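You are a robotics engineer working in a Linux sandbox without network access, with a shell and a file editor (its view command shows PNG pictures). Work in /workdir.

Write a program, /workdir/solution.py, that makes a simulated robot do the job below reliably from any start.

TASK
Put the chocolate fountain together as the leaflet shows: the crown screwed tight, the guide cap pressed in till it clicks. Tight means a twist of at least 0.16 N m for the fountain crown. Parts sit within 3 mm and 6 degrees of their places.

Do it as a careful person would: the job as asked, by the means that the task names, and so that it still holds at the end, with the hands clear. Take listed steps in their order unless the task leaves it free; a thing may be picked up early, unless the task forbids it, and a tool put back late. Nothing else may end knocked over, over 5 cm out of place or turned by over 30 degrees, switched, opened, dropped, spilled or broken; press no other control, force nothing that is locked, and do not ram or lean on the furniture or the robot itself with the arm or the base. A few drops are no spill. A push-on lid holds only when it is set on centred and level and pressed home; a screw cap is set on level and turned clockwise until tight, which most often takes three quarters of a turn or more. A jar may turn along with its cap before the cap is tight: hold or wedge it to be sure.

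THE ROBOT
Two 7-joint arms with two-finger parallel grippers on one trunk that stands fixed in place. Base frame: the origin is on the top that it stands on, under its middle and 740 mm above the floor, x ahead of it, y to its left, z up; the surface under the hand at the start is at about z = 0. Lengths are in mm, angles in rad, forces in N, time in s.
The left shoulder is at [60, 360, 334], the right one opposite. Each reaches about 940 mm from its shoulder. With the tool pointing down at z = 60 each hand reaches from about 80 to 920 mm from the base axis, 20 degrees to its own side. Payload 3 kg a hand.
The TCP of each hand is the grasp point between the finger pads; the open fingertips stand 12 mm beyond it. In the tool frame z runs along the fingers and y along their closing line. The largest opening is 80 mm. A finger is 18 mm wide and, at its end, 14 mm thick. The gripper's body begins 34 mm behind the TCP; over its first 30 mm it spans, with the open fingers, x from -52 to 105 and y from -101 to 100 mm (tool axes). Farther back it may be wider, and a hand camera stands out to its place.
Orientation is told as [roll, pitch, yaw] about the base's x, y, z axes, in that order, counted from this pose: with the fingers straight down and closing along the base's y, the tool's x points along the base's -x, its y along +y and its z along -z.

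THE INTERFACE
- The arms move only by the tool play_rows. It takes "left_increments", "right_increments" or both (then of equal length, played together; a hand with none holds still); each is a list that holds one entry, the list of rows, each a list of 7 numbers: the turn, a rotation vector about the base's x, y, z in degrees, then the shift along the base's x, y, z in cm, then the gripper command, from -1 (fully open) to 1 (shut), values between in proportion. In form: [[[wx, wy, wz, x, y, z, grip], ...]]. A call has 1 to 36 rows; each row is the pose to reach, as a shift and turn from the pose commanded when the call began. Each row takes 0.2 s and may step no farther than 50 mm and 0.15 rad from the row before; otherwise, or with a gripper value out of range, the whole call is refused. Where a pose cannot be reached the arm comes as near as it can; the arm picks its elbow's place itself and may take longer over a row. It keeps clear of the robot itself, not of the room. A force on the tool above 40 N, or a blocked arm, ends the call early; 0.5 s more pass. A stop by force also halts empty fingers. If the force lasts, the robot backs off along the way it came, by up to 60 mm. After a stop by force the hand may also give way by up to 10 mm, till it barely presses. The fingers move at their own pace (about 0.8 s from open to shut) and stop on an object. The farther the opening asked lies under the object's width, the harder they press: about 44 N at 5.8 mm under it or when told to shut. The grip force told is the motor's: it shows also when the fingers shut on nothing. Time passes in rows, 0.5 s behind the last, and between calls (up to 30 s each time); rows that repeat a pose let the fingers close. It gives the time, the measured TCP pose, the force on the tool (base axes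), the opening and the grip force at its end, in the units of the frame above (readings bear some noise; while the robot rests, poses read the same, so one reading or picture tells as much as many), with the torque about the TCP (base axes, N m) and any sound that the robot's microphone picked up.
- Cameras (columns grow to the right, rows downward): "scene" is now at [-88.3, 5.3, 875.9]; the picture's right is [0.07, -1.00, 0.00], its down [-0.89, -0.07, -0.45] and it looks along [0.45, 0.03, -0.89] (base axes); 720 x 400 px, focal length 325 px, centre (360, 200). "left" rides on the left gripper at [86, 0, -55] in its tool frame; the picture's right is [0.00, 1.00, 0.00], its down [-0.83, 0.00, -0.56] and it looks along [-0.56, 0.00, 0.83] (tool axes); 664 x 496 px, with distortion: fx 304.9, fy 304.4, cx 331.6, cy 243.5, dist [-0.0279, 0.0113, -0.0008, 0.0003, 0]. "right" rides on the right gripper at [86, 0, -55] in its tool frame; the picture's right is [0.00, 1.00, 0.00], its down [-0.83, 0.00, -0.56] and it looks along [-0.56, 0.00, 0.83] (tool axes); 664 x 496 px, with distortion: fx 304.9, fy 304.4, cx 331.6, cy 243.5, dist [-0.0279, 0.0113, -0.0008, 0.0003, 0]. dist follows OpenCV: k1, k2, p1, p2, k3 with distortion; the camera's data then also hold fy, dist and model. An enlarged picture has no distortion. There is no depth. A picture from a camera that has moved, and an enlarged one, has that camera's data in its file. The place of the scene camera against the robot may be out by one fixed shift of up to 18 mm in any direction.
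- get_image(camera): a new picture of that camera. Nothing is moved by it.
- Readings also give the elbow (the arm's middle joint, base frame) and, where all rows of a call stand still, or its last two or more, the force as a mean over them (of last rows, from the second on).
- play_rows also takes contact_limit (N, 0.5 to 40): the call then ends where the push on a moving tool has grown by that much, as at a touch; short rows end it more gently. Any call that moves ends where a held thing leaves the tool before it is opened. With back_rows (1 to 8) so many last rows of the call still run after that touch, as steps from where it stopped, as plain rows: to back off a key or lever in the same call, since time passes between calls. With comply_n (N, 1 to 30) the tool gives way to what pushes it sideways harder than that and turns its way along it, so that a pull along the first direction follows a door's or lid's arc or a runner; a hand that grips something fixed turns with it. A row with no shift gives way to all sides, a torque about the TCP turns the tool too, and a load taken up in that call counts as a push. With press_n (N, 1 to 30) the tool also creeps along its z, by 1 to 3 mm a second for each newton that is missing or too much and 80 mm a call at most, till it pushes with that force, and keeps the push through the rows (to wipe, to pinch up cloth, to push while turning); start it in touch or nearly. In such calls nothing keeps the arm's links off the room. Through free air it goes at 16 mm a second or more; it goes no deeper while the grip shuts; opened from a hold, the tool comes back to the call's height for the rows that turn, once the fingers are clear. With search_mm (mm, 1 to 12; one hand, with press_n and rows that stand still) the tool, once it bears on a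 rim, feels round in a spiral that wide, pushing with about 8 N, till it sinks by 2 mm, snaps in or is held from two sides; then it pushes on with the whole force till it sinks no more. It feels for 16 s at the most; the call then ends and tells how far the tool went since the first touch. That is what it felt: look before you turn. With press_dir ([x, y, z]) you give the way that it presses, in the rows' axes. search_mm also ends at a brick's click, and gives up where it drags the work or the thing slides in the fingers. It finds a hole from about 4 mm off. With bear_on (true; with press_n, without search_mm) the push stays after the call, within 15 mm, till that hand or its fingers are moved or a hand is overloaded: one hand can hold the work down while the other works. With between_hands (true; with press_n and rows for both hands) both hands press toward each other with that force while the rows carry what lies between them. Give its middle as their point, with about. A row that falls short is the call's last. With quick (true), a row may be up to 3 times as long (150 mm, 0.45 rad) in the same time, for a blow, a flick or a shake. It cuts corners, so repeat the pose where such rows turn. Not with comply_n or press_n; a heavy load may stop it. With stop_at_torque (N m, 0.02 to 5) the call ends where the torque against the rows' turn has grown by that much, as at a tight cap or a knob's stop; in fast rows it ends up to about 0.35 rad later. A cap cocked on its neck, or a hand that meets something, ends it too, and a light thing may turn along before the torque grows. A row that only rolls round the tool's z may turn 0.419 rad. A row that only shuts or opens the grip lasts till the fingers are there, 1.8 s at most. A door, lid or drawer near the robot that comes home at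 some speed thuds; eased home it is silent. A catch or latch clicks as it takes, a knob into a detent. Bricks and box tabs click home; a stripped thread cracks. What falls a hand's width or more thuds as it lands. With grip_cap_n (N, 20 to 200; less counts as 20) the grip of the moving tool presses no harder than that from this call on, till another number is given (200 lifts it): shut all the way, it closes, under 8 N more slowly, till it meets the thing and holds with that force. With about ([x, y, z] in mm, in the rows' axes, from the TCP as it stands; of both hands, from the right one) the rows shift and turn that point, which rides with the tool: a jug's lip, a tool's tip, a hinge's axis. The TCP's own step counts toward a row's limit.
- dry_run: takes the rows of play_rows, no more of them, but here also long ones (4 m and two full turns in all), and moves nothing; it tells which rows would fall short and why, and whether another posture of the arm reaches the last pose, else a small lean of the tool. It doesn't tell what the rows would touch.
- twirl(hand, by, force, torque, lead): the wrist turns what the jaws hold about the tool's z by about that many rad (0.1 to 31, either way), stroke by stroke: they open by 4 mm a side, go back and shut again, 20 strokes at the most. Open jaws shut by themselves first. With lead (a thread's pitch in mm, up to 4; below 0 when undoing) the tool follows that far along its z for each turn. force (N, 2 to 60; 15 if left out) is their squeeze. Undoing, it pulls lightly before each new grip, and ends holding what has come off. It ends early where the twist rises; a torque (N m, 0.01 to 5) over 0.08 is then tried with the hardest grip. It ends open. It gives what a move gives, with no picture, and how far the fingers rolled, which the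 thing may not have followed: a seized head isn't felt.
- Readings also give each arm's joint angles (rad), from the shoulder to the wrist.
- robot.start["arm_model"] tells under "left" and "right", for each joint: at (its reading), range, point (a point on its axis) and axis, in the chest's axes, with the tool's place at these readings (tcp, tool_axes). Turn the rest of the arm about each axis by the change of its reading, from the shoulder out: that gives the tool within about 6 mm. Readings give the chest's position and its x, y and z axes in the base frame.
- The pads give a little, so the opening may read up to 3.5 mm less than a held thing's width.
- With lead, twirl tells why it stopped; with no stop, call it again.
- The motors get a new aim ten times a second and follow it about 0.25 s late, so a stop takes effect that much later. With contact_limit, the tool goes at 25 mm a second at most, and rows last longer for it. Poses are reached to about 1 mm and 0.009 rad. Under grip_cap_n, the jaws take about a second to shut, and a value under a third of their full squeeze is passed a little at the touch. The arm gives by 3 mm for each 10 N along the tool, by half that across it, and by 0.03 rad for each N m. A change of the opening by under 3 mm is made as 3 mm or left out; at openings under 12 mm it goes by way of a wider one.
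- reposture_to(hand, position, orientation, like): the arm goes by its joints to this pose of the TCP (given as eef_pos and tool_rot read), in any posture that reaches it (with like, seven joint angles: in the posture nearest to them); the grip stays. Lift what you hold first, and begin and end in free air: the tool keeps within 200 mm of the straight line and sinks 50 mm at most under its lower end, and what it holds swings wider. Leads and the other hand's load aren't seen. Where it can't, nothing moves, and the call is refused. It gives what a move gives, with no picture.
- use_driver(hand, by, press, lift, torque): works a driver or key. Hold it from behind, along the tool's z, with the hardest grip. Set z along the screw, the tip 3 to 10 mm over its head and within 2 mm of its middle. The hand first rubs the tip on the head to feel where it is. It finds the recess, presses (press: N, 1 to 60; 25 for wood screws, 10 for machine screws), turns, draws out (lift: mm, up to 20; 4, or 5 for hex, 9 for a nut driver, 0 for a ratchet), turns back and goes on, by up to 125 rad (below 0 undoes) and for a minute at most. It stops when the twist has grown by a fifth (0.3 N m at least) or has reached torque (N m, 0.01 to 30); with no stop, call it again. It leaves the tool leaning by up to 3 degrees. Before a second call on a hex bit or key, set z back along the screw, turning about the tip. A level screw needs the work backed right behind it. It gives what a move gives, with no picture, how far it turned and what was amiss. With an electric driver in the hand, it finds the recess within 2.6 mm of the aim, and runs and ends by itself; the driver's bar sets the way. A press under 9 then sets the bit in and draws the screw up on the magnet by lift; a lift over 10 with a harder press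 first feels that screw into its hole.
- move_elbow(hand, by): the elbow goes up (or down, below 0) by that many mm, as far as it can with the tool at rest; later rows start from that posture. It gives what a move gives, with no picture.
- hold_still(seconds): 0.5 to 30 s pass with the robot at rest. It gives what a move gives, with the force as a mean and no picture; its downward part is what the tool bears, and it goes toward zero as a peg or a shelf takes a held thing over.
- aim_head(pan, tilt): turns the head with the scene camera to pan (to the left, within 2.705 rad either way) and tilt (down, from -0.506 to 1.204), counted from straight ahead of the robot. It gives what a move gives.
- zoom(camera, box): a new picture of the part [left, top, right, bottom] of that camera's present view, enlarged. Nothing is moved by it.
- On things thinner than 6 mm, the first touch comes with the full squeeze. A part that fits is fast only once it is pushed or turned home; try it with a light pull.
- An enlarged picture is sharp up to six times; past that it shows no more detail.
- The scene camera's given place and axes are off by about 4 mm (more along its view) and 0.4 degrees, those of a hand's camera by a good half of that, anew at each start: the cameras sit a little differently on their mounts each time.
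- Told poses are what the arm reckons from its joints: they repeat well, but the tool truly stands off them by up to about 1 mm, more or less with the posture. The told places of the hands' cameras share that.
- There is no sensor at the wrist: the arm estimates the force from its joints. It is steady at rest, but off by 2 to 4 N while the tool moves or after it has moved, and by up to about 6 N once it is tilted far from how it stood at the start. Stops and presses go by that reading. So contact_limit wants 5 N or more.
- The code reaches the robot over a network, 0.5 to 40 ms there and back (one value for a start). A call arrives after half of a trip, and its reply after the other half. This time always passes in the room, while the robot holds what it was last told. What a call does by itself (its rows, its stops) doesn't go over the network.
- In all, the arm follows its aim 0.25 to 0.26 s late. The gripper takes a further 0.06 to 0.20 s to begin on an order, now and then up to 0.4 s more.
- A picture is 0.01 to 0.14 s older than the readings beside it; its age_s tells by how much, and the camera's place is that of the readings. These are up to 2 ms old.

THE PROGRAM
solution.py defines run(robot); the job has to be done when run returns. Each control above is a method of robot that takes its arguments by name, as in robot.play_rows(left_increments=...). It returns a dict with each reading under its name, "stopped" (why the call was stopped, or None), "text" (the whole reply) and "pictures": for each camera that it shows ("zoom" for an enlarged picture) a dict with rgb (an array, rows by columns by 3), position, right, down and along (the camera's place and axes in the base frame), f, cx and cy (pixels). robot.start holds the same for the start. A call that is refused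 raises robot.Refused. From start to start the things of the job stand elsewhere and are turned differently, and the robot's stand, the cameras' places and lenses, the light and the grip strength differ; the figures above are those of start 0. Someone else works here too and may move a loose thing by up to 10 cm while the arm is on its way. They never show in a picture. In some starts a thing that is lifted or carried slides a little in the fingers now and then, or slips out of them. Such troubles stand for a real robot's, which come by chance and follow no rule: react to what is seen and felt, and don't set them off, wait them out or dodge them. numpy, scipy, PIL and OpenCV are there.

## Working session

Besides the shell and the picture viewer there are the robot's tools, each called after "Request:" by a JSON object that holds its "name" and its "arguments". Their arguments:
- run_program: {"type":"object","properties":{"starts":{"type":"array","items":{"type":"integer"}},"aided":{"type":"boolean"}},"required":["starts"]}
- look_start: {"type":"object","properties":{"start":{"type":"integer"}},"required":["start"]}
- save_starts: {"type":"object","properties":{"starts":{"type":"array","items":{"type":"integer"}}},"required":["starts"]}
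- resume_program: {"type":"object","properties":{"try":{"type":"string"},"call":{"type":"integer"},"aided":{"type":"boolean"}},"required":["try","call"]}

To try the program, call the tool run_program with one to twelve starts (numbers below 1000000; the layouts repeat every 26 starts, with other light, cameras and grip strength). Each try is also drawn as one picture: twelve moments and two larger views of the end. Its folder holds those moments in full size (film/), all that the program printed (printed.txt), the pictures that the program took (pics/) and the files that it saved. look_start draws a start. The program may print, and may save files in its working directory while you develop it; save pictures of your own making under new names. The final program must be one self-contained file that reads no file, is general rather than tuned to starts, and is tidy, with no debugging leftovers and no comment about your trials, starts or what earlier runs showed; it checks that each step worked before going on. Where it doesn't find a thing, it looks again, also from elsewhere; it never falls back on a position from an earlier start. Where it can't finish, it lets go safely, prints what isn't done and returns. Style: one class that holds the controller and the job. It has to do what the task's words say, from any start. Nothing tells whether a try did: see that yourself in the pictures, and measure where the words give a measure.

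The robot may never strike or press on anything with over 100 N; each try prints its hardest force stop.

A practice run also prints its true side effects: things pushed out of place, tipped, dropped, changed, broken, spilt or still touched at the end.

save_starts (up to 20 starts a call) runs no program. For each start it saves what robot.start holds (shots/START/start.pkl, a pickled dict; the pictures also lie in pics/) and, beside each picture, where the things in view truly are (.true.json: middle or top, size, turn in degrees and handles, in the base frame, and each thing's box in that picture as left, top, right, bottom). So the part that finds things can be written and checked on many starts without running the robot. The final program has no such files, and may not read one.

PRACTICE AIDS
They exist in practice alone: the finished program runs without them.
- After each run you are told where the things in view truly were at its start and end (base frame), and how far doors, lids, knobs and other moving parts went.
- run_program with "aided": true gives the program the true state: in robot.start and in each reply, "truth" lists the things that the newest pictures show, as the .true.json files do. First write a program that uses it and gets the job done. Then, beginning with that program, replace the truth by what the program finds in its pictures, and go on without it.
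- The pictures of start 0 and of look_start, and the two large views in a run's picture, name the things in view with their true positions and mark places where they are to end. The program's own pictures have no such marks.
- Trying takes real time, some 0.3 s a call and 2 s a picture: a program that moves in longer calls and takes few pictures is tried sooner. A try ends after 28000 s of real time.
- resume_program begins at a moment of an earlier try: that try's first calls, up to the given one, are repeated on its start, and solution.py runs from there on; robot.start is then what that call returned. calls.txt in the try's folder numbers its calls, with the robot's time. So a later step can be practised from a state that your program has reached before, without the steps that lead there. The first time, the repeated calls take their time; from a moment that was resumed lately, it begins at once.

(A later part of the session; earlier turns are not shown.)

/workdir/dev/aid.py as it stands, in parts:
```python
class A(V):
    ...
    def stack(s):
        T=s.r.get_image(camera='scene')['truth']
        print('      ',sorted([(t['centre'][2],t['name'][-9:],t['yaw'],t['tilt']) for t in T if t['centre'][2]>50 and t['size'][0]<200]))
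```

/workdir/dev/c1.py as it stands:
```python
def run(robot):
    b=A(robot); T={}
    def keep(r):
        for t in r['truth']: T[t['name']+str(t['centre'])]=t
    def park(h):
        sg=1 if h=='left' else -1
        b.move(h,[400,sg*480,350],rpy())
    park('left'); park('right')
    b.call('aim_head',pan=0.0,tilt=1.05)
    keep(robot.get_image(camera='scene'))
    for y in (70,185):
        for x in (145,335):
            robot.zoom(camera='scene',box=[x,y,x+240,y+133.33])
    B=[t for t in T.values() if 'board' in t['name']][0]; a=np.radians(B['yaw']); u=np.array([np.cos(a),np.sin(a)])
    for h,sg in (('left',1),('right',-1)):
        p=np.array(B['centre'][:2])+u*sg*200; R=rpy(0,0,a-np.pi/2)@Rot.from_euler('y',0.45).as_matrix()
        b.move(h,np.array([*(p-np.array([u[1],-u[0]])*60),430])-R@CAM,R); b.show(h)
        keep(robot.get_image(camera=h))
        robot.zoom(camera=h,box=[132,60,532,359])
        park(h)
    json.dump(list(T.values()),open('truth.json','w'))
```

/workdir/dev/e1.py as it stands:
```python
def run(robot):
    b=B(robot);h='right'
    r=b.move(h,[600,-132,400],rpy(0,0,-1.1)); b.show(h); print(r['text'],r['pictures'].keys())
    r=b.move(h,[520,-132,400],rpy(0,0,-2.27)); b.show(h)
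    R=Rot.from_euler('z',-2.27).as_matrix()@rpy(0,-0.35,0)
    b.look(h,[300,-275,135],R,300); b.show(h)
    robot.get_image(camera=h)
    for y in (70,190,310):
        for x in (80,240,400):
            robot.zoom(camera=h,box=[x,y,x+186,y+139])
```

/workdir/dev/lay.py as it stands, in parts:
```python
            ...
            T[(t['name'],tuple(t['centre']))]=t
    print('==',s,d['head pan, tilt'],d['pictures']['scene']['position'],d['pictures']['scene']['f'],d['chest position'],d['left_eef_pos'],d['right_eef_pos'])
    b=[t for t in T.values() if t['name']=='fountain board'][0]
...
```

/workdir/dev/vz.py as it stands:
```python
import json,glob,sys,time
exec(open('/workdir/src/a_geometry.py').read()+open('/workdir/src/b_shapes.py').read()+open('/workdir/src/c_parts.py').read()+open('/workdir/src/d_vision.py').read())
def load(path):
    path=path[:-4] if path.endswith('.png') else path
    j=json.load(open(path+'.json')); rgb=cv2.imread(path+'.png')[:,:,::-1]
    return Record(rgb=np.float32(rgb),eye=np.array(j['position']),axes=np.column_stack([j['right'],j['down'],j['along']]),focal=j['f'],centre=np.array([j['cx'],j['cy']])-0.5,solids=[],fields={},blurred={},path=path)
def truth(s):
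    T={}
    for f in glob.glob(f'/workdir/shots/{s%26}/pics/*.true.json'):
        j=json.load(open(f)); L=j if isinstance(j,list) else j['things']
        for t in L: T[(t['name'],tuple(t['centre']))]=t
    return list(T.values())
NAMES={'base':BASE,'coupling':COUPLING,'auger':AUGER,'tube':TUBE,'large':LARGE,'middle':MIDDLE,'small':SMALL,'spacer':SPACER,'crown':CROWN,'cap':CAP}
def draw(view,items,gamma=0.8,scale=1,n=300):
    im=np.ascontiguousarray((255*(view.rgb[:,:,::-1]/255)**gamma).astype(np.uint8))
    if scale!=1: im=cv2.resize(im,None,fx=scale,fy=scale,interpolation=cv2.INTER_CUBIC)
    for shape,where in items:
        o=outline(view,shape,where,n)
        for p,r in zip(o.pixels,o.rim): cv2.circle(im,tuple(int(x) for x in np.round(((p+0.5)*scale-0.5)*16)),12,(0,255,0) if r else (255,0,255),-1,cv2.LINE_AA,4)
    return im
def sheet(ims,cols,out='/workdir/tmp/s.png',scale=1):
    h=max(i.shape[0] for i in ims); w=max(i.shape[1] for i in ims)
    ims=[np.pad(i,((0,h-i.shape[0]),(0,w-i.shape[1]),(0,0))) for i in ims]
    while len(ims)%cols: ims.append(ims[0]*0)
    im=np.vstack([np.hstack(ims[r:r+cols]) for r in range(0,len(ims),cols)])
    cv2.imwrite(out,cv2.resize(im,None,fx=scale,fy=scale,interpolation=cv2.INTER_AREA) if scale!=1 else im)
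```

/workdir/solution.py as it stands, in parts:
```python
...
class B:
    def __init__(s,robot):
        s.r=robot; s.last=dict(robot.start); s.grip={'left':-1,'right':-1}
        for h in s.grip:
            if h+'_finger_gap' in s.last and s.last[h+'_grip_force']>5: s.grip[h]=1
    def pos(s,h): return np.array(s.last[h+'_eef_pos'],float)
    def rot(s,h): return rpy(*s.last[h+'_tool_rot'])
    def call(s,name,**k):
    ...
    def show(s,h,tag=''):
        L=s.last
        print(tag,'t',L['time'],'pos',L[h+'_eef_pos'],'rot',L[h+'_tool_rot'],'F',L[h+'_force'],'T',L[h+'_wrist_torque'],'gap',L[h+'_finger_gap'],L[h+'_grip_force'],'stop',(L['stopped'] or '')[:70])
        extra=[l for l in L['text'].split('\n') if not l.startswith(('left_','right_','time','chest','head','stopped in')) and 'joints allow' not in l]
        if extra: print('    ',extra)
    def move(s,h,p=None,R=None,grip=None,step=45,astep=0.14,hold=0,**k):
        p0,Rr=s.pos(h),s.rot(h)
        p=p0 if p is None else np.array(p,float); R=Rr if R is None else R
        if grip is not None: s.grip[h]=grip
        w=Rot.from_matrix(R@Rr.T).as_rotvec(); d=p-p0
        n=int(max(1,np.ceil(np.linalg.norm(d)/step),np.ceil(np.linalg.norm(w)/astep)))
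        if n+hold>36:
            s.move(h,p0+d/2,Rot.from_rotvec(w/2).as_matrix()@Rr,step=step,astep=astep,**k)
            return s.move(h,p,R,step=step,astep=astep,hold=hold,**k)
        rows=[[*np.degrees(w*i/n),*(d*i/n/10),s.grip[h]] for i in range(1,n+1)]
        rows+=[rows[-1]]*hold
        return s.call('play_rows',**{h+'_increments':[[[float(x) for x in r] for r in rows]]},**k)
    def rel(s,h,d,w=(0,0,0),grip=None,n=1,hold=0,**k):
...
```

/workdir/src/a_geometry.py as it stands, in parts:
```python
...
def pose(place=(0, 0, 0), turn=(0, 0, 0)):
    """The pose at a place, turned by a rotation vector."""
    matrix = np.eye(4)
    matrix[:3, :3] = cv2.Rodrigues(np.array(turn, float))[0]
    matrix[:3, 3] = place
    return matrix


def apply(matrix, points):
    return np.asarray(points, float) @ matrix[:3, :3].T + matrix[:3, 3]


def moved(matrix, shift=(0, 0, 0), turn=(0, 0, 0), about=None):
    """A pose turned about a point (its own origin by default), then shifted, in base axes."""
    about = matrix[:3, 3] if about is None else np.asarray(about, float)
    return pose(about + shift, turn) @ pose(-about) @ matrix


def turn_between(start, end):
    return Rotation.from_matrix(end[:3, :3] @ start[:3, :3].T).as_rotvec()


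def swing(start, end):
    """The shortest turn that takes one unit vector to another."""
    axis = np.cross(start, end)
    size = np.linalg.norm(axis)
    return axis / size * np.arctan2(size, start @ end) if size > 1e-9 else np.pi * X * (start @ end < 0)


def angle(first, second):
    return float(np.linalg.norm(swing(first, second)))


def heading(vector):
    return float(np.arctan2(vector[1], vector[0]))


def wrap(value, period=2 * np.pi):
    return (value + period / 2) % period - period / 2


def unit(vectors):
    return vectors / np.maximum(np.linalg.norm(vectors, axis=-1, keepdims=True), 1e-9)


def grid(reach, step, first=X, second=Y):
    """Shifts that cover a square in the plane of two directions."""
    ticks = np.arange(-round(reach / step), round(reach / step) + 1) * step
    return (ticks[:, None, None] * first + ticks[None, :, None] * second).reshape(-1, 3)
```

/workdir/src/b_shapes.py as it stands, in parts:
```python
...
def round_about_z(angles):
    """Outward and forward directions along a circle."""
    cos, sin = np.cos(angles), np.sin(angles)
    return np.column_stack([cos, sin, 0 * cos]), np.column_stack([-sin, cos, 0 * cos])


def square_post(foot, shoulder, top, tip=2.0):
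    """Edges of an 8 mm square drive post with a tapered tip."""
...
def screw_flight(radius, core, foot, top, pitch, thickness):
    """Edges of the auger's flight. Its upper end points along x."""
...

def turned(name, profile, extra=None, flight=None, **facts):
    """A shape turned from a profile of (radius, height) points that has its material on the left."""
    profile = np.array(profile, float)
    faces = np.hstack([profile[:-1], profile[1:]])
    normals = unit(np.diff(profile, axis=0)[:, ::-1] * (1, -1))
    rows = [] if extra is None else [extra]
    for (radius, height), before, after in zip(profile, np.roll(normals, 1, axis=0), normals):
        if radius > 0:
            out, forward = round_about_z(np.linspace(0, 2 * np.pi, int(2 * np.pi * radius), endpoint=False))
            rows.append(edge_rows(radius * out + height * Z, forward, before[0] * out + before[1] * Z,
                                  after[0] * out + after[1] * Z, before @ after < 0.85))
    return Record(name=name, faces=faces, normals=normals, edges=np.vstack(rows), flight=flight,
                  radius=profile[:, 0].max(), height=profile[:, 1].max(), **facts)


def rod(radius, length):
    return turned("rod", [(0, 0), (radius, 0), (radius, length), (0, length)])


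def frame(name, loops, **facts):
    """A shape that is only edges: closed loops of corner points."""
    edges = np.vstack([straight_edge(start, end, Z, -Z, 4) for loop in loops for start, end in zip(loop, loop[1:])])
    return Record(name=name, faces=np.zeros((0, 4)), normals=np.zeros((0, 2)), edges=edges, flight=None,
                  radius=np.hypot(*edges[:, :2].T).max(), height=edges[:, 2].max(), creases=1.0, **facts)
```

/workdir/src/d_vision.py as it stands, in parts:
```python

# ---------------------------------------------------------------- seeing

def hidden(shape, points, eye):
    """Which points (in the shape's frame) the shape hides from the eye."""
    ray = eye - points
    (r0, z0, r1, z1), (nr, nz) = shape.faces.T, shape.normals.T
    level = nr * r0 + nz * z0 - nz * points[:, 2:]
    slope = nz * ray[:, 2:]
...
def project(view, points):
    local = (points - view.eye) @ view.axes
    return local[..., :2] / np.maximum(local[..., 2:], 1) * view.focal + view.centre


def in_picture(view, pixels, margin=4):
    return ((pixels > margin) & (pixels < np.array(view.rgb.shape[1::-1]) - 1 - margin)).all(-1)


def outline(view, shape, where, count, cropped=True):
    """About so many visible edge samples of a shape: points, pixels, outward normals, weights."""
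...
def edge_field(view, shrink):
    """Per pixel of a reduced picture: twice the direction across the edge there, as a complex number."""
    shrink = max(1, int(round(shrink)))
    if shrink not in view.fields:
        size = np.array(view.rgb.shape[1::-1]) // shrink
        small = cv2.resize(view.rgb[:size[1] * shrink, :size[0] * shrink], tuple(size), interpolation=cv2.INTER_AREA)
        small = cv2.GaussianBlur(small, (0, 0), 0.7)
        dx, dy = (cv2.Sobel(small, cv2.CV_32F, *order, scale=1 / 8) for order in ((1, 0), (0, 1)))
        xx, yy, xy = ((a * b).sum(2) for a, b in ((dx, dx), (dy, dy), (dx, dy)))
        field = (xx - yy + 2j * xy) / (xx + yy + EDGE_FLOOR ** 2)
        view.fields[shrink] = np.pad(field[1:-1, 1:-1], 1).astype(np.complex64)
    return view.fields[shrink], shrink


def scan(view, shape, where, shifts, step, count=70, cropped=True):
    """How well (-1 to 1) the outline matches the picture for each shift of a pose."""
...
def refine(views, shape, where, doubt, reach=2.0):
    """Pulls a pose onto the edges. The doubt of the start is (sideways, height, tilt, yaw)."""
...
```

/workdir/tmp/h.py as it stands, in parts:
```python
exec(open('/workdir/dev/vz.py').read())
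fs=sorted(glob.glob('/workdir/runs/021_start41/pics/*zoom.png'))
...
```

```bash
cd /workdir; cat > src/c_parts.py <<'E'
def tier(name, radius):
    dome = [(18 + (radius - 18.1) * share, height) for share, height in ((1, 1), (0.79, 7), (0.46, 13.3), (0, 17))]
    return turned(name, dome + [(18, 35), (15.3, 35), (15.3, 18.5), (16.5, 14), (radius - 3, 1), dome[0]])


FLIGHT = (11, 4, 18, 111.7, 17.1, 2)
BASE = turned("base", [(0, 3), (62.3, 3), (65.8, 7), (59, 56), (80.3, 86), (75.7, 86), (54.9, 60), (12.45, 60),
                       (12.45, 69), (10.95, 72), (0, 72)], square_post(72, 80, 83))
COUPLING = turned("drive coupling", [(0, 0), (10.95, 0), (10.95, 14), (0, 14)], square_post(14, 23, 26), creases=0.3)
AUGER = turned("auger", [(0, 0), (10, 0), (10, 14), (4, 14), (4, 114), (2.5, 114), (2.5, 128), (1.2, 130), (0, 130)],
               screw_flight(*FLIGHT), FLIGHT, creases=0.4)
TUBE = turned("riser tube", [(12.9, 0), (25, 0), (25, 4), (18, 4), (18, 44), (15, 44), (15, 144.5), (14, 148),
                             (12.9, 148), (12.9, 0)])
LARGE, MIDDLE, SMALL = tier("large tier", 58), tier("middle tier", 47), tier("small tier", 36)
SPACER = turned("spacer", [(16.3, 0), (18.95, 0), (18.95, 20), (16.3, 20), (15.3, 18), (15.3, 2), (16.3, 0)],
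                creases=0.3)
CROWN = turned("crown", [(16, 0), (20, 0), (20, 18), (25, 26), (22.4, 26), (17.1, 18), (13.3, 18), (12.4, 16),
                         (12.4, 9), (16, 9), (16, 0)])
CAP = turned("guide cap", [(0, 0), (10.8, 0), (11.8, 2), (11.8, 6), (15, 6), (15, 9), (9, 9), (9, 27), (7, 29),
                           (0, 29)], creases=0.3)
BOARD = frame("board", [[(-390, -150, 0), (390, -150, 0), (390, 150, 0), (-390, 150, 0), (-390, -150, 0)]])
LEAFLET = frame("leaflet", [[(-210, -96, 2), (-210, 56, 264), (210, 56, 264), (210, -96, 2), (-210, -96, 2)],
                            [(-210, -20, 2), (-210, 96, 2), (210, 96, 2), (210, -20, 2)],
                            [(-126, 80, 2), (-126, 36, 190)], [(126, 80, 2), (126, 36, 190)]])
BOARD_TOP = 12.0
PLAINEST_FIRST = [shape.name for shape in (BASE, TUBE, LARGE, MIDDLE, SMALL, AUGER, CROWN, SPACER, CAP, COUPLING)]

E
python3 - <<'E'
import re
p='/workdir/src/b_shapes.py'; s=open(p).read()
s=s.replace("def turned(name, profile, extra=None, flight=None, **facts):","def turned(name, profile, extra=None, flight=None, creases=0.8):")
s=s.replace('''    """A shape turned from a profile of (radius, height) points that has its material on the left."""
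''','''    """A shape turned from a profile of (radius, height) points that has its material on the left.

    Extra edges make it keyed. Creases is the weight of the edges that lie inside its outline.
    """
''')
s=s.replace('''    return Record(name=name, faces=faces, normals=normals, edges=np.vstack(rows), flight=flight,
                  radius=profile[:, 0].max(), height=profile[:, 1].max(), **facts)''','''    return Record(name=name, faces=faces, normals=normals, edges=np.vstack(rows), flight=flight, creases=creases,
                  keyed=extra is not None, radius=profile[:, 0].max(), height=profile[:, 1].max())''')
s=s.replace("def frame(name, loops, **facts):","def frame(name, loops):")
s=s.replace('''flight=None,
                  radius=np.hypot(*edges[:, :2].T).max(), height=edges[:, 2].max(), creases=1.0, **facts)''','''flight=None, creases=1.0,
                  keyed=True, radius=np.hypot(*edges[:, :2].T).max(), height=edges[:, 2].max())''')
open(p,'w').write(s)
p='/workdir/src/d_vision.py'; s=open(p).read()
s=s.replace('''# ---------------------------------------------------------------- seeing
''','''# ---------------------------------------------------------------- seeing
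# A view is a picture with its camera, the solids that may hide things in it, and the things in it
# that are accounted for.

EDGE_FLOOR = 3.0

''')
s=s.replace('''    if shrink not in view.fields:
''','''    key = (shrink, len(view.known))
    if key not in view.fields:
''')
s=s.replace('''        view.fields[shrink] = np.pad(field[1:-1, 1:-1], 1).astype(np.complex64)
    return view.fields[shrink], shrink
''','''        mask = np.zeros(field.shape, np.uint8)
        for shape, where in view.known:
            hull = cv2.convexHull(np.int32(np.round((project(view, apply(where, shape.edges[:, :3])) + 0.5) / shrink - 0.5)))
            cv2.fillConvexPoly(mask, hull, 1)
        field[cv2.dilate(mask, np.ones((3, 3))) > 0] = 0
        view.fields[key] = np.pad(field[1:-1, 1:-1], 1).astype(np.complex64)
    return view.fields[key], shrink
''')
s+='''
def search(views, shape, guesses, shifts, doubt, cropped=False):
    """The best fit among all the shifts of all the guessed poses."""
    step, peaks = np.linalg.norm(shifts[1] - shifts[0]), []
    for guess in guesses:
        view = min(views, key=lambda v: off_centre(v, apply(guess, Z * shape.height / 2)))
        scores = scan(view, shape, guess, shifts, step, cropped=cropped)
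        peaks.append((scores.max(), moved(guess, shifts[scores.argmax()]), view))
    fits = [(refine([view], shape, where, doubt, 1.2 * step), score)
            for score, where, view in sorted(peaks, key=lambda peak: -peak[0])[:6]]
    fit, score = max(fits, key=lambda pair: pair[0].match + pair[1])
    return Record(pose=fit.pose, match=fit.match, score=score)


def off_centre(view, point):
    """0 in the middle of the picture, 1 at its border."""
    return np.max(abs(2 * project(view, point) / view.rgb.shape[1::-1] - 1))


def upright(shape, places):
    """Poses of a part that stands on the board at one of these places."""
    yaws = np.arange(8) * np.pi / 4 if shape.flight else [0]
    return [pose((x, y, BOARD_TOP), Z * yaw) for x, y, *_ in places for yaw in yaws]


def leaning(shape, places):
    """Poses of a part that has one side on the board's edge and the other on the table."""
    tilts = np.arcsin(BOARD_TOP / np.maximum(shape.radius * np.array([1.1, 1.6]), 2 * BOARD_TOP))
    return [pose((x, y, shape.radius * np.sin(tilt)), axis * tilt) for x, y, *_ in places for tilt in np.unique(tilts)
            for axis in round_about_z(np.arange(8) * np.pi / 4)[0]]


def find(views, shape, places, reach):
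    """Looks for a loose part round these places."""
    shifts = grid(reach, 2.5)
    best = search(views, shape, upright(shape, places), shifts, (5, 3, 0.02, 0.3))
    if best.match + best.score < 1.35 and shape.height < 100:
        other = search(views, shape, leaning(shape, places), shifts, (5, 3, 0.1, 0.3))
        best = max(best, other, key=lambda fit: fit.match + fit.score)
    return best
'''
open(p,'w').write(s)
p='/workdir/dev/vz.py'; s=open(p).read()
s=s.replace("solids=[],","solids=[],known=[],")
open(p,'w').write(s)
E
cat > dev/t7.py <<'E'
exec(open('/workdir/dev/vz.py').read())
LF={26:(284,-295,140),41:(213,-80,88),40:(223,208,52),31:(217,-1,84),35:(207,-36,91),43:(210,-62,92),45:(210,-76,91),47:(306,-308,146),49:(185,-52,85),51:(219,-91,85)}
for s in map(int,sys.argv[1:]):
    T=json.load(open(glob.glob(f'/workdir/runs/020_start{s}/**/truth.json',recursive=True)[0])); v=load(f'/workdir/runs/020_start{s}/pics/005_scene')
    V=[load(f) for f in sorted(glob.glob(f'/workdir/runs/020_start{s}/pics/*zoom.png'))]
    t0=time.time()
    b=search([v],BOARD,[pose((450,0,12),Z*a) for a in np.radians(np.arange(0,180,1.5))],grid(240,7),(10,1,0.002,0.03))
    v.known.append((BOARD,b.pose))
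    l=search([v],LEAFLET,[pose((300,0,0),Z*a) for a in np.radians(np.arange(0,360,3))],grid(400,7),(10,1,0.002,0.05))
    print(s,'board',b.pose[:2,3].round(),'%.1f %.2f/%.2f'%(np.degrees(heading(b.pose[:,0])),b.score,b.match),'leaf',l.pose[:2,3].round(),'%.0f %.2f/%.2f'%(np.degrees(heading(l.pose[:,0])),l.score,l.match),LF[s])
    for name,VV in (('scene',V[:4]),('hand',V[4:])):
        places=[p for p in apply(b.pose,[(x,y,0) for x in np.arange(-400,401,80) for y in np.arange(-160,161,80)])]
        line=[]
        for sh in (BASE,TUBE,LARGE,MIDDLE,SMALL,AUGER,CROWN,SPACER,SPACER,CAP,COUPLING):
            r=find(VV,sh,places,50)
            key=[k for k in NAMES if NAMES[k] is sh][0]
            d,t=min(((np.linalg.norm(apply(r.pose,Z*sh.height/2)[:2]-t['centre'][:2]),t['tilt']) for t in T if key in t['name']))
            line.append('%s %.2f/%.2f%s%s'%(key[:3],r.score,r.match,' BAD%.0f'%d if d>28 else '',' T%.0f/%.0f'%(np.degrees(angle(r.pose[:3,2],Z)),t) if t>2 or r.pose[2,2]<0.998 else ''))
            if r.score+r.match>0.9:
                for w in VV: w.known.append((sh,r.pose)); w.solids.append((sh,r.pose))
        print('   ',name,'%.0fs'%(time.time()-t0),'  '.join(line))
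E
(python3 dev/t7.py 26 41 40 31 35 > tmp/a.txt 2>&1 &  python3 dev/t7.py 43 45 47 49 51 > tmp/b.txt 2>&1; wait); cat tmp/a.txt tmp/b.txt
```

```text
Traceback (most recent call last):
  File "/workdir/dev/t7.py", line 4, in <module>
    T=json.load(open(glob.glob(f'/workdir/runs/020_start{s}/**/truth.json',recursive=True)[0])); v=load(f'/workdir/runs/020_start{s}/pics/005_scene')
                     ~~~~~~~~~~~~~~~~~~~~~~~~~~~~~~~~~~~~~~~~~~~~~~~~~~~~~~~~~~~~~~~~~~~~~^^^
IndexError: list index out of range
Traceback (most recent call last):
  File "/workdir/dev/t7.py", line 4, in <module>
    T=json.load(open(glob.glob(f'/workdir/runs/020_start{s}/**/truth.json',recursive=True)[0])); v=load(f'/workdir/runs/020_start{s}/pics/005_scene')
                     ~~~~~~~~~~~~~~~~~~~~~~~~~~~~~~~~~~~~~~~~~~~~~~~~~~~~~~~~~~~~~~~~~~~~~^^^
IndexError: list index out of range
```

```bash
cd /workdir; ls runs/020_start26 runs/020_start26/pics | tr '\n' ' '; sed -i "s#T=json.load(open(glob.glob(f'/workdir/runs/020_start{s}/\*\*/truth.json',recursive=True)\[0\]))#T=truth(s)#" dev/t7.py; (python3 dev/t7.py 26 41 40 31 35 > tmp/a.txt 2>&1 &  python3 dev/t7.py 43 45 47 49 51 > tmp/b.txt 2>&1; wait); cat tmp/a.txt tmp/b.txt
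```

```text
runs/020_start26: calls.txt film film.png pics printed.txt solution.py  runs/020_start26/pics: 000_left.json 000_left.png 000_right.json 000_right.png 000_scene.json 000_scene.png 005_scene.json 005_scene.png 006_zoom.json 006_zoom.png 007_zoom.json 007_zoom.png 008_zoom.json 008_zoom.png 009_zoom.json 009_zoom.png 26 board [444. -29.] 135.2 0.72/0.90 leaf [ 282. -302.] 140 0.33/0.81 (284, -295, 140)
    scene 28s bas 0.66/0.89  tub 0.48/0.92  lar 0.80/0.91  mid 0.82/0.95  sma 0.68/0.83  aug 0.57/0.95  cro 0.76/0.87  spa 0.76/0.85  spa 0.79/0.97 T32/32  cap 0.76/0.95  cou 0.52/0.82
Traceback (most recent call last):
  File "/workdir/dev/t7.py", line 15, in <module>
    r=find(VV,sh,places,50)
  File "<string>", line 360, in find
  File "<string>", line 330, in search
ValueError: min() iterable argument is empty
43 board [496. -27.] 89.4 0.73/0.90 leaf [202. -69.] 90 0.60/0.80 (210, -62, 92)
    scene 29s bas 0.67/0.97  tub 0.60/0.90  lar 0.59/0.90  mid 0.74/0.88 T10/10  sma 0.60/0.77  aug 0.61/0.96  cro 0.74/0.84  spa 0.91/0.91  spa 0.78/0.86  cap 0.74/0.92  cou 0.43/0.70 BAD286 T29/0
Traceback (most recent call last):
  File "/workdir/dev/t7.py", line 15, in <module>
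    r=find(VV,sh,places,50)
  File "<string>", line 360, in find
  File "<string>", line 330, in search
ValueError: min() iterable argument is empty
```

```bash
cd /workdir; python3 - <<'E'
p='/workdir/src/b_shapes.py'; s=open(p).read()
s=s.replace("def turned(name, profile, extra=None, flight=None, creases=0.8):","def turned(name, profile, extra=None, flight=None, black=False):")
s=s.replace("    Extra edges make it keyed. Creases is the weight of the edges that lie inside its outline.\n","    Extra edges make it keyed. Creases, the edges inside its outline, hardly show on black or white.\n")
s=s.replace('''flight=flight, creases=creases,
                  keyed=extra is not None,''','''flight=flight, black=black,
                  creases=0.35 if black or flight else 0.8, keyed=extra is not None,
                 ''')
s=s.replace('''flight=None, creases=1.0,
                  keyed=True, radius''','''flight=None, black=False,
                  creases=1.0, radius''')
open(p,'w').write(s)
p='/workdir/src/c_parts.py'; s=open(p).read()
s=s.replace("creases=0.3","black=True").replace(", creases=0.4","")
open(p,'w').write(s)
p='/workdir/src/d_vision.py'; s=open(p).read()
s=s[:s.index("def search(")]+'''def search(views, shape, guesses, shifts, doubt, cropped=False):
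    """The best fit among all the shifts of all the guessed poses."""
    step, peaks, fits = np.linalg.norm(shifts[1] - shifts[0]), [], []
    for guess in guesses:
        view = min(views, key=lambda v: off_centre(v, apply(guess, Z * shape.height / 2)))
        scores = scan(view, shape, guess, shifts, step, cropped=cropped)
        where = moved(guess, shifts[scores.argmax()])
        peaks.append((scores.max() if not shape.black or dark(view, shape, where) else 0, where, view))
    for score, where, view in sorted(peaks, key=lambda peak: -peak[0])[:6]:
        fit = refine([view], shape, where, doubt, 1.2 * step)
        fits.append(Record(pose=fit.pose, match=fit.match, score=score, quality=(fit.match + score) / 2))
    return max(fits, key=lambda fit: fit.quality)


def dark(view, shape, where):
    """Whether the picture is much darker than usual where the shape would be."""
    middle = Z * shape.height / 2
    pixels = project(view, apply(where, middle + 0.8 * (shape.edges[::10, :3] - middle)))
    column, row = pixels[in_picture(view, pixels)].astype(int).T
    return len(row) > 0 and np.median(view.rgb[row, column]) < 0.45 * np.percentile(view.rgb[::12, ::12], 75)


'''+s[s.index("def off_centre("):]
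s=s.replace("best.match + best.score < 1.35","best.quality < 0.62").replace("key=lambda fit: fit.match + fit.score)","key=lambda fit: fit.quality)")
open(p,'w').write(s)
E
sed -i "s/(('scene',V\[:4\]),('hand',V\[4:\]))/(('scene',V[:4]),)/" dev/t7.py; export OMP_NUM_THREADS=1 OPENBLAS_NUM_THREADS=1; (python3 dev/t7.py 26 41 40 31 35 > tmp/a.txt 2>&1 &  python3 dev/t7.py 43 45 47 49 51 > tmp/b.txt 2>&1; wait); cat tmp/a.txt tmp/b.txt
```

```text
26 board [444. -29.] 135.2 0.72/0.90 leaf [ 282. -302.] 140 0.33/0.81 (284, -295, 140)
    scene 11s bas 0.66/0.89  tub 0.48/0.92  lar 0.80/0.91  mid 0.82/0.95  sma 0.68/0.83  aug 0.57/0.96  cro 0.76/0.87  spa 0.76/0.84  spa 0.79/0.97 T32/32  cap 0.75/0.95  cou 0.51/0.86
41 board [501. -26.] 90.7 0.77/0.93 leaf [215. -79.] 88 0.62/0.90 (213, -80, 88)
    scene 10s bas 0.57/0.75 T2/6  tub 0.59/0.92  lar 0.83/0.90  mid 0.85/0.86  sma 0.67/0.81  aug 0.58/0.95  cro 0.77/0.80  spa 0.85/0.89  spa 0.91/0.96 T32/31  cap 0.76/0.90  cou 0.50/0.89
40 board [414. -29.] 44.7 0.72/0.94 leaf [235. 201.] 51 0.58/0.80 (223, 208, 52)
    scene 10s bas 0.53/0.93  tub 0.72/0.84  lar 0.82/0.82  mid 0.82/0.83  sma 0.76/0.75  aug 0.49/0.91  cro 0.70/0.78  spa 0.82/0.90  spa 0.82/0.88  cap 0.81/0.93  cou 0.44/0.75 T25/0
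31 board [516.  -6.] 91.1 0.75/0.94 leaf [222.   8.] 83 0.64/0.87 (217, -1, 84)
    scene 11s bas 0.79/0.95  tub 0.69/0.92  lar 0.77/0.92  mid 0.71/0.87  sma 0.56/0.71 BAD556 T0/18  aug 0.55/0.89  cro 0.79/0.81  spa 0.89/0.89  spa 0.58/0.70 BAD296 T23/0  cap 0.58/0.70 BAD335  cou 0.23/0.72 BAD188 T31/0
35 board [493. -35.] 90.1 0.83/0.94 leaf [201. -40.] 92 0.65/0.79 (207, -36, 91)
    scene 11s bas 0.72/0.96  tub 0.76/0.89  lar 0.80/0.91  mid 0.73/0.87  sma 0.73/0.87  aug 0.55/0.91  cro 0.75/0.81  spa 0.79/0.82  spa 0.76/0.92 T32/32  cap 0.70/0.83  cou 0.48/0.87
43 board [496. -27.] 89.4 0.73/0.90 leaf [202. -69.] 90 0.60/0.80 (210, -62, 92)
    scene 11s bas 0.67/0.97  tub 0.60/0.90  lar 0.59/0.90  mid 0.74/0.88 T10/10  sma 0.60/0.77  aug 0.61/0.97  cro 0.74/0.84  spa 0.91/0.90  spa 0.77/0.85  cap 0.73/0.92  cou 0.32/0.70 BAD265 T34/0
45 board [528. -24.] 88.6 0.70/0.83 leaf [220. -85.] 90 0.56/0.80 (210, -76, 91)
    scene 13s bas 0.69/0.89  tub 0.80/0.93  lar 0.84/0.88  mid 0.78/0.94  sma 0.59/0.69 BAD341 T1/16  aug 0.50/0.90  cro 0.76/0.77  spa 0.88/0.92  spa 0.65/0.66 BAD708 T33/0  cap 0.67/0.70 BAD487 T29/0  cou 0.38/0.57 BAD149 T30/0
47 board [460. -14.] 135.3 0.65/0.90 leaf [ 311. -313.] 147 0.53/0.77 (306, -308, 146)
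    scene 10s bas 0.67/0.91  tub 0.79/0.95  lar 0.73/0.91  mid 0.83/0.96  sma 0.61/0.88  aug 0.64/0.94  cro 0.80/0.94  spa 0.85/0.84  spa 0.83/0.85  cap 0.81/0.96  cou 0.36/0.77 T31/0
49 board [514. -37.] 90.5 0.72/0.93 leaf [188. -54.] 84 0.62/0.84 (185, -52, 85)
    scene 10s bas 0.57/0.87  tub 0.70/0.93  lar 0.79/0.94  mid 0.80/0.97  sma 0.71/0.83  aug 0.61/0.94  cro 0.77/0.86  spa 0.81/0.96  spa 0.80/0.96 T35/35  cap 0.74/0.92  cou 0.54/0.92
51 board [517. -41.] 90.0 0.84/0.96 leaf [217. -95.] 85 0.56/0.90 (219, -91, 85)
    scene 10s bas 0.70/0.93  tub 0.76/0.93  lar 0.66/0.89  mid 0.75/0.89 T14/14  sma 0.71/0.79  aug 0.59/0.92  cro 0.75/0.80  spa 0.93/0.96  spa 0.48/0.78  cap 0.71/0.87  cou 0.55/0.86
```

```bash
cd /workdir; cat > tmp/dk.py <<'E'
exec(open('/workdir/dev/vz.py').read())
ims=[]
for s in (26,41,40,31,35,43,45,47,49,51):
    T=truth(s); V=[load(f) for f in sorted(glob.glob(f'/workdir/runs/020_start{s}/pics/*zoom.png'))]
    line=[];row=[]
    for key in ('coupling','cap','spacer','small','crown','middle'):
        t=[t for t in T if key in t['name']][0]; sh=NAMES[key]
        r=find(V,sh,[t['centre']],25); v=min(V,key=lambda v:off_centre(v,r.pose[:3,3]))
        probe=sh if sh.black else SPACER; where=r.pose if sh.black else moved(r.pose,Z*(sh.height-20))
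        middle = Z * probe.height / 2
        px = project(v, apply(where, middle + 0.8 * (probe.edges[::10, :3] - middle))); c,rr=px[in_picture(v,px)].astype(int).T
        val=v.rgb[rr,c].mean(1); ref=np.percentile(v.rgb[::12,::12],75)
        line.append('%s %.2f/%.2f'%(key[:3],np.median(val)/ref,np.percentile(val,80)/ref))
        m=project(v,apply(r.pose,middle)).astype(int); im=np.pad(draw(v,[],1.0),((40,40),(40,40),(0,0)))
        row.append(im[m[1]:m[1]+80,m[0]:m[0]+80])
    print(s,'  '.join(line)); ims.append(np.vstack(row))
sheet(ims,10,scale=1.3)
E
python3 tmp/dk.py
```

```text
26 cou 0.41/0.57  cap 0.17/0.20  spa 0.24/0.46  sma 0.37/0.58  cro 0.42/0.53  mid 0.46/0.68
41 cou 0.18/0.27  cap 0.24/0.29  spa 0.23/0.39  sma 0.65/0.85  cro 0.40/0.72  mid 0.31/0.57
40 cou 0.15/0.20  cap 0.23/0.30  spa 0.13/0.23  sma 1.20/1.38  cro 0.39/0.63  mid 0.35/0.60
31 cou 0.21/0.32  cap 0.23/0.30  spa 0.16/0.19  sma 0.77/0.91  cro 0.61/0.87  mid 0.53/0.81
35 cou 0.21/0.39  cap 0.29/0.37  spa 0.11/0.24  sma 0.30/0.64  cro 0.39/0.76  mid 0.77/0.90
43 cou 1.63/1.66  cap 0.24/0.29  spa 0.15/0.17  sma 0.64/0.89  cro 0.47/0.70  mid 0.75/0.92
45 cou 0.20/0.26  cap 0.22/0.29  spa 0.18/0.22  sma 0.60/0.66  cro 0.61/0.79  mid 0.43/0.73
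47 cou 0.44/0.71  cap 0.19/0.23  spa 0.15/0.19  sma 0.47/0.65  cro 0.45/0.60  mid 0.38/0.71
49 cou 0.19/0.28  cap 0.24/0.30  spa 0.27/0.39  sma 0.43/0.75  cro 0.50/0.74  mid 0.38/0.59
51 cou 0.23/0.29  cap 0.22/0.30  spa 0.47/1.20  sma 0.43/0.79  cro 0.56/0.75  mid 0.71/0.90
```

View /workdir/tmp/s.png

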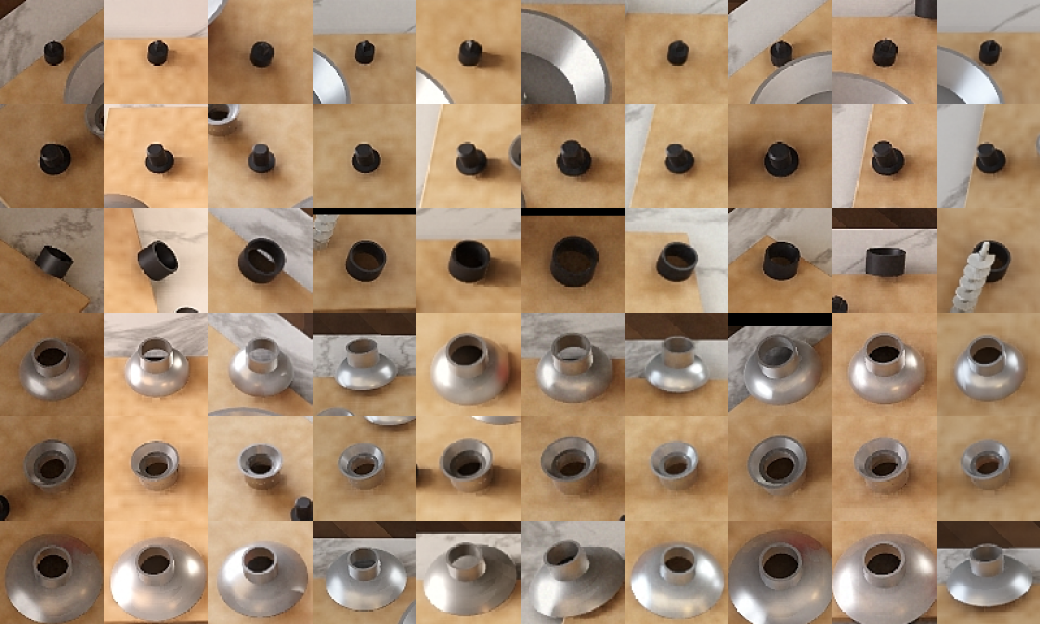

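```bash
cd /workdir; python3 - <<'E'
p='/workdir/src/b_shapes.py'; s=open(p).read()
s=s.replace('''def rod(radius, length):''','''def stacked(lower, upper, height):
    """One shape made of two that share their axis."""
    flight = upper.flight and tuple(np.add(upper.flight, (0, 0, height, height, 0, 0)))
    return Record(name="fountain", faces=np.vstack([lower.faces, upper.faces + (0, height, 0, height)]),
                  normals=np.vstack([lower.normals, upper.normals]), flight=flight, black=False,
                  edges=np.vstack([lower.edges, upper.edges + height * np.eye(13)[2]]), creases=upper.creases,
                  keyed=upper.keyed, radius=lower.radius, height=max(lower.height, height + upper.height))


def rod(radius, length):''')
s=s.rstrip('\n')+'''


def box(low, high, spacing=12):
    """Points that fill a box."""
    ticks = [np.linspace(a, b, int((b - a) / spacing) + 2) for a, b in zip(low, high)]
    return np.stack(np.meshgrid(*ticks), -1).reshape(-1, 3)


def distance(shape, where, points):
    """How far each point is from a shape and from all that lies under it."""
    x, y, z = apply(np.linalg.inv(where), points).T
    if shape is LEAFLET:
        return np.max([abs(x) - 210, z - 264, y - 96, 0.5 * z - 0.865 * (y + 96)], axis=0) - 10
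    radii, heights = shape.faces[:, :2].T if not shape.flight else np.vstack([shape.faces[:, :2], shape.flight[:4:3]]).T
    return np.hypot(np.maximum(np.hypot(x, y)[:, None] - radii, 0), np.maximum(z[:, None] - heights, 0)).min(1)


'''
open(p,'w').write(s)
p='/workdir/src/c_parts.py'; s=open(p).read()
s=s[:s.index("BOARD_TOP = ")]+'''BOARD_TOP = 12.0
PLAINEST_FIRST = [shape.name for shape in (TUBE, LARGE, MIDDLE, SMALL, AUGER, CROWN, SPACER, CAP, COUPLING)]

# The leaflet's steps: the part, the height on it where it is gripped, its width there, the height
# of its seat over the base's foot, and how far above that it may rest when it is first set on.
STEPS = [(COUPLING, 15, 22, 72, 0), (AUGER, 101, 22, 86, 0), (TUBE, 128, 30, 60, 0),
         (LARGE, 35, 36, 87, 0), (SPACER, 19, 38, 122, 0), (MIDDLE, 35, 36, 125, 2.5), (SPACER, 19, 38, 160, 2.5),
         (SMALL, 32, 36, 163, 5), (CROWN, 24, 49, 199, 6), (CAP, 32, 18, 211.2, 1.2)]
THREAD_PITCH = 2.0
TIGHT = 0.16  # N m

# The robot. Points of the hand are in the tool frame.
SIDE = {"left": 1, "right": -1}
DOWN = pose(turn=np.pi * Y)
PALM = 34
HAND = np.vstack([box((-22, -101, -PALM), (22, 101, -PALM)), box((-32, -101, -95), (32, 101, -70), 24),
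                  box((-52, -15, -85), (-30, 15, -45)), box((72, -13, -80), (105, 13, -46)),
                  box((-45, -80, -150), (45, 45, -115), 24)])
FINGER, PEDESTAL, MAST = rod(8, 46), rod(100, 450), rod(45, 800)
WRIST_MIDDLE = -np.pi / 4

'''
open(p,'w').write(s)
p='/workdir/src/d_vision.py'; s=open(p).read()
s=s[:s.index("def search(")]+'''def off_centre(view, point):
    """0 in the middle of the picture, 1 at its border."""
    return np.max(abs(2 * project(view, point) / view.rgb.shape[1::-1] - 1))


def looks_black(view, shape, where):
    """Whether the picture is much darker just inside the outline than just outside it."""
    seen = outline(view, shape, where, 60)
    pixels, across = seen.pixels[seen.rim], 1.5 * view.focal / np.linalg.norm(where[:3, 3] - view.eye) * seen.normals[seen.rim]
    if len(pixels) < 10:
        return False
    inside, outside = (cv2.remap(view.rgb, np.float32(pixels + side * across)[None], None, cv2.INTER_LINEAR).mean(2)
                       for side in (-1, 1.5))
    return np.percentile(inside, 65) < 0.5 * np.percentile(outside, 75)


def search(views, shape, guesses, shifts, doubt, cropped=True):
    """The best fit among all the shifts of all the guessed poses."""
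    step, peaks, fits = np.linalg.norm(shifts[1] - shifts[0]), [], []
    for guess in guesses:
        view = min(views, key=lambda view: off_centre(view, apply(guess, Z * shape.height / 2)))
        scores = scan(view, shape, guess, shifts, step, cropped=cropped)
        peaks.append((scores.max(), moved(guess, shifts[scores.argmax()]), view))
    for score, where, view in sorted(peaks, key=lambda peak: -peak[0])[:8]:
        fit = refine([view], shape, where, doubt, max(0.5, 1.2 * step))
        wrong_colour = not cropped and looks_black(view, shape, fit.pose) != shape.black
        fits.append(Record(pose=fit.pose, match=fit.match, quality=(fit.match + score) / 2 - 0.2 * wrong_colour))
    return max(fits, key=lambda fit: fit.quality)


def measure(views, shape, guesses, shifts, doubt):
    """The exact pose of a shape in close views. The last view is the one that shows its key."""
    fit = search(views[:1], shape, guesses, shifts, doubt)
    if shape.keyed:
        turns = [fit.pose @ pose(turn=Z * yaw) for yaw in np.radians(np.arange(-45, 45, 5))]
        fit = search(views[-1:], shape, turns, grid(0.6, 0.3), (0.5, 0.5, 0.003, 0.1))
    return refine(views, shape, fit.pose, doubt, 0.6)


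def spun(shape, poses):
    """The poses, each turned about its axis in as many ways as look clearly different."""
    return [where @ pose(turn=Z * yaw) for where in poses for yaw in (np.arange(8) * np.pi / 4 if shape.flight else [0])]


def upright(shape, places):
    """Poses of a part that stands on the board at one of these places."""
    return spun(shape, [pose((x, y, BOARD_TOP)) for x, y, *_ in places])


def leaning(shape, places):
    """Poses of a low part that has one side on the board's edge and the other on the table."""
    spans = np.unique(np.maximum(shape.radius * np.array([1.1, 1.6]), 2 * BOARD_TOP))
    return [pose((x, y, BOARD_TOP * shape.radius / span), axis * np.arcsin(BOARD_TOP / span))
            for x, y, *_ in places for span in spans for axis in round_about_z(np.arange(8) * np.pi / 4)[0]
            if shape.height < 3 * shape.radius]


'''
open(p,'w').write(s)
E
cat > src/e_job.py <<'E'
# ---------------------------------------------------------------- the controller and the job

class FountainBuilder:
    """One hand works at a time; the other waits at the side. A setback raises RuntimeError."""

    def __init__(self, robot):
        self.robot, self.readings = robot, dict(robot.start)
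        self.shoulder = {hand: np.add(robot.start["chest position"], robot.start["arm_model"][hand]["point"][0])
                         for hand in SIDE}
        self.opening = {hand: 80.0 for hand in SIDE}
        self.lens, self.lens_error = {}, {}
        for hand in SIDE:
            self.hand = hand
            self.learn_lens(hand, robot.start, self.tool())
        self.fountain = Record(shape=BASE, pose=None, seen=False)
        self.parts = [Record(shape=shape, pose=None, seen=False, grip=grip, width=width, seat=seat, play=play)
                      for shape, grip, width, seat, play in STEPS]
        self.furniture = [(MAST, pose())] + [(PEDESTAL, pose(at * (1, 1, 0))) for at in self.shoulder.values()]
        self.board = self.held = self.hold = None

    # ------------------------------------------------------------ the job

    def run(self):
        to_do = [f"fit the {part.shape.name}" for part in self.parts]
        finish = {SMALL.name: self.seat_tiers, CROWN.name: self.tighten_crown, CAP.name: self.press_cap}
        try:
            self.persist(self.survey)
            for part in list(self.parts):
                self.persist(self.install, part)
                if part.shape.name in finish:
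                    self.persist(finish[part.shape.name], part)
                self.fountain.shape = stacked(self.fountain.shape, part.shape, part.seat)
                self.parts.pop(0)
                to_do.pop(0)
            self.park()
            print("The fountain is together: the crown is tight and the cap has clicked.")
        except (RuntimeError, self.robot.Refused) as trouble:
            print(f"Stopped: {trouble}. Not done: {', '.join(to_do) or 'take the hand away'}.")
            self.give_up()

    def persist(self, action, *arguments, tries=6):
        for left in reversed(range(tries)):
            try:
                return action(*arguments)
            except RuntimeError as trouble:
                if not left:
                    raise
                print(f"Trying again: {trouble}.")
                self.back_off()

    def back_off(self):
        """Rises clear of the work, with the part if it is still in the fingers."""
        if self.held and not self.gripping(self.held):
            self.held.seen, self.held = False, None
        if not self.held:
            self.set_opening(80)
        tool = self.tool()
        hang = self.held.grip if self.held else 12
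        self.follow([moved(tool, Z * max(0, self.fountain.shape.height + 40 + hang - tool[2, 3]))], 8, contact_limit=25)

    def give_up(self):
        for action in (self.back_off, self.set_aside, self.park):
            try:
                if self.held or action != self.set_aside:
                    action()
            except (RuntimeError, self.robot.Refused) as trouble:
                print(f"While letting go: {trouble}.")

    def install(self, part):
        while not self.held:
            self.take(part)
            if angle(self.hold[:3, 2], -Z) > 0.15 or not self.serves(self.hand, part):
                self.set_aside()
        self.insert(part)
        self.check_seated(part, part.play + 2)

    # ------------------------------------------------------------ taking and setting down

    def take(self, part):
        self.locate(part)
        hand, grasp = self.plan_grasp(part, SIDE)
        self.use(hand)
        self.travel(self.stance(pose(apply(part.pose, Z * part.shape.height)), 50, self.roll(grasp)), part.width + 18)
        self.inspect(part)
        grasp = self.plan_grasp(part, [hand])[1]
        self.travel(moved(grasp, 30 * part.pose[:3, 2] + 15 * Z))
        self.move(moved(grasp, 30 * part.pose[:3, 2]))
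        if self.feel_way(grasp) > 3:
            raise RuntimeError(f"the hand met something on its way to the {part.shape.name}")
        self.close_on(part, part.width)
        hold = np.linalg.inv(self.tool()) @ part.pose
        self.held, self.hold = part, moved(hold, -Y * apply(hold, Z * part.grip)[1])
        self.move(moved(self.tool(), 35 * Z), 7)

    def plan_grasp(self, part, hands):
        """The hand and tool pose that take the part with most room to spare."""
        working, options = self.hand, []
        for self.hand in hands:
            detour = 5 * (not self.serves(self.hand, part))
            for lean in (0, -0.25, 0.25, -0.5, 0.5) if part.shape.height < 50 else (0,):
                for roll in np.linspace(-2.4, 2.4, 33):
                    tool = self.stance(part.pose, part.grip + 6 * abs(lean), roll, lean)
                    room, strain = self.room(tool, part.width + 18, part), self.strain(tool)
                    cost = strain + 0.02 * max(0, 25 - room) ** 2 + max(detour, 5 * (lean != 0)) + 4 * abs(lean)
                    if room > 2 and strain < 2.5:
                        options.append((cost + 0.1 * abs(roll - self.roll(self.tool())), self.hand, tool))
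        self.hand = working
        if not options:
            part.seen = False
            raise RuntimeError(f"no hand can get at the {part.shape.name}")
        return min(options, key=lambda option: option[0])[1:]

    def serves(self, hand, part):
        """Whether a hand reaches high enough over the fountain to fit the part."""
        working, self.hand = self.hand, hand
        strain = self.strain(self.stance(self.fountain.pose, self.fountain.shape.height + part.grip + 30, 0))
        self.hand = working
        return strain < 1.5

    def close_on(self, part, width):
        self.set_opening(0)
        if not -5 < self.gap() - width < 2.5:
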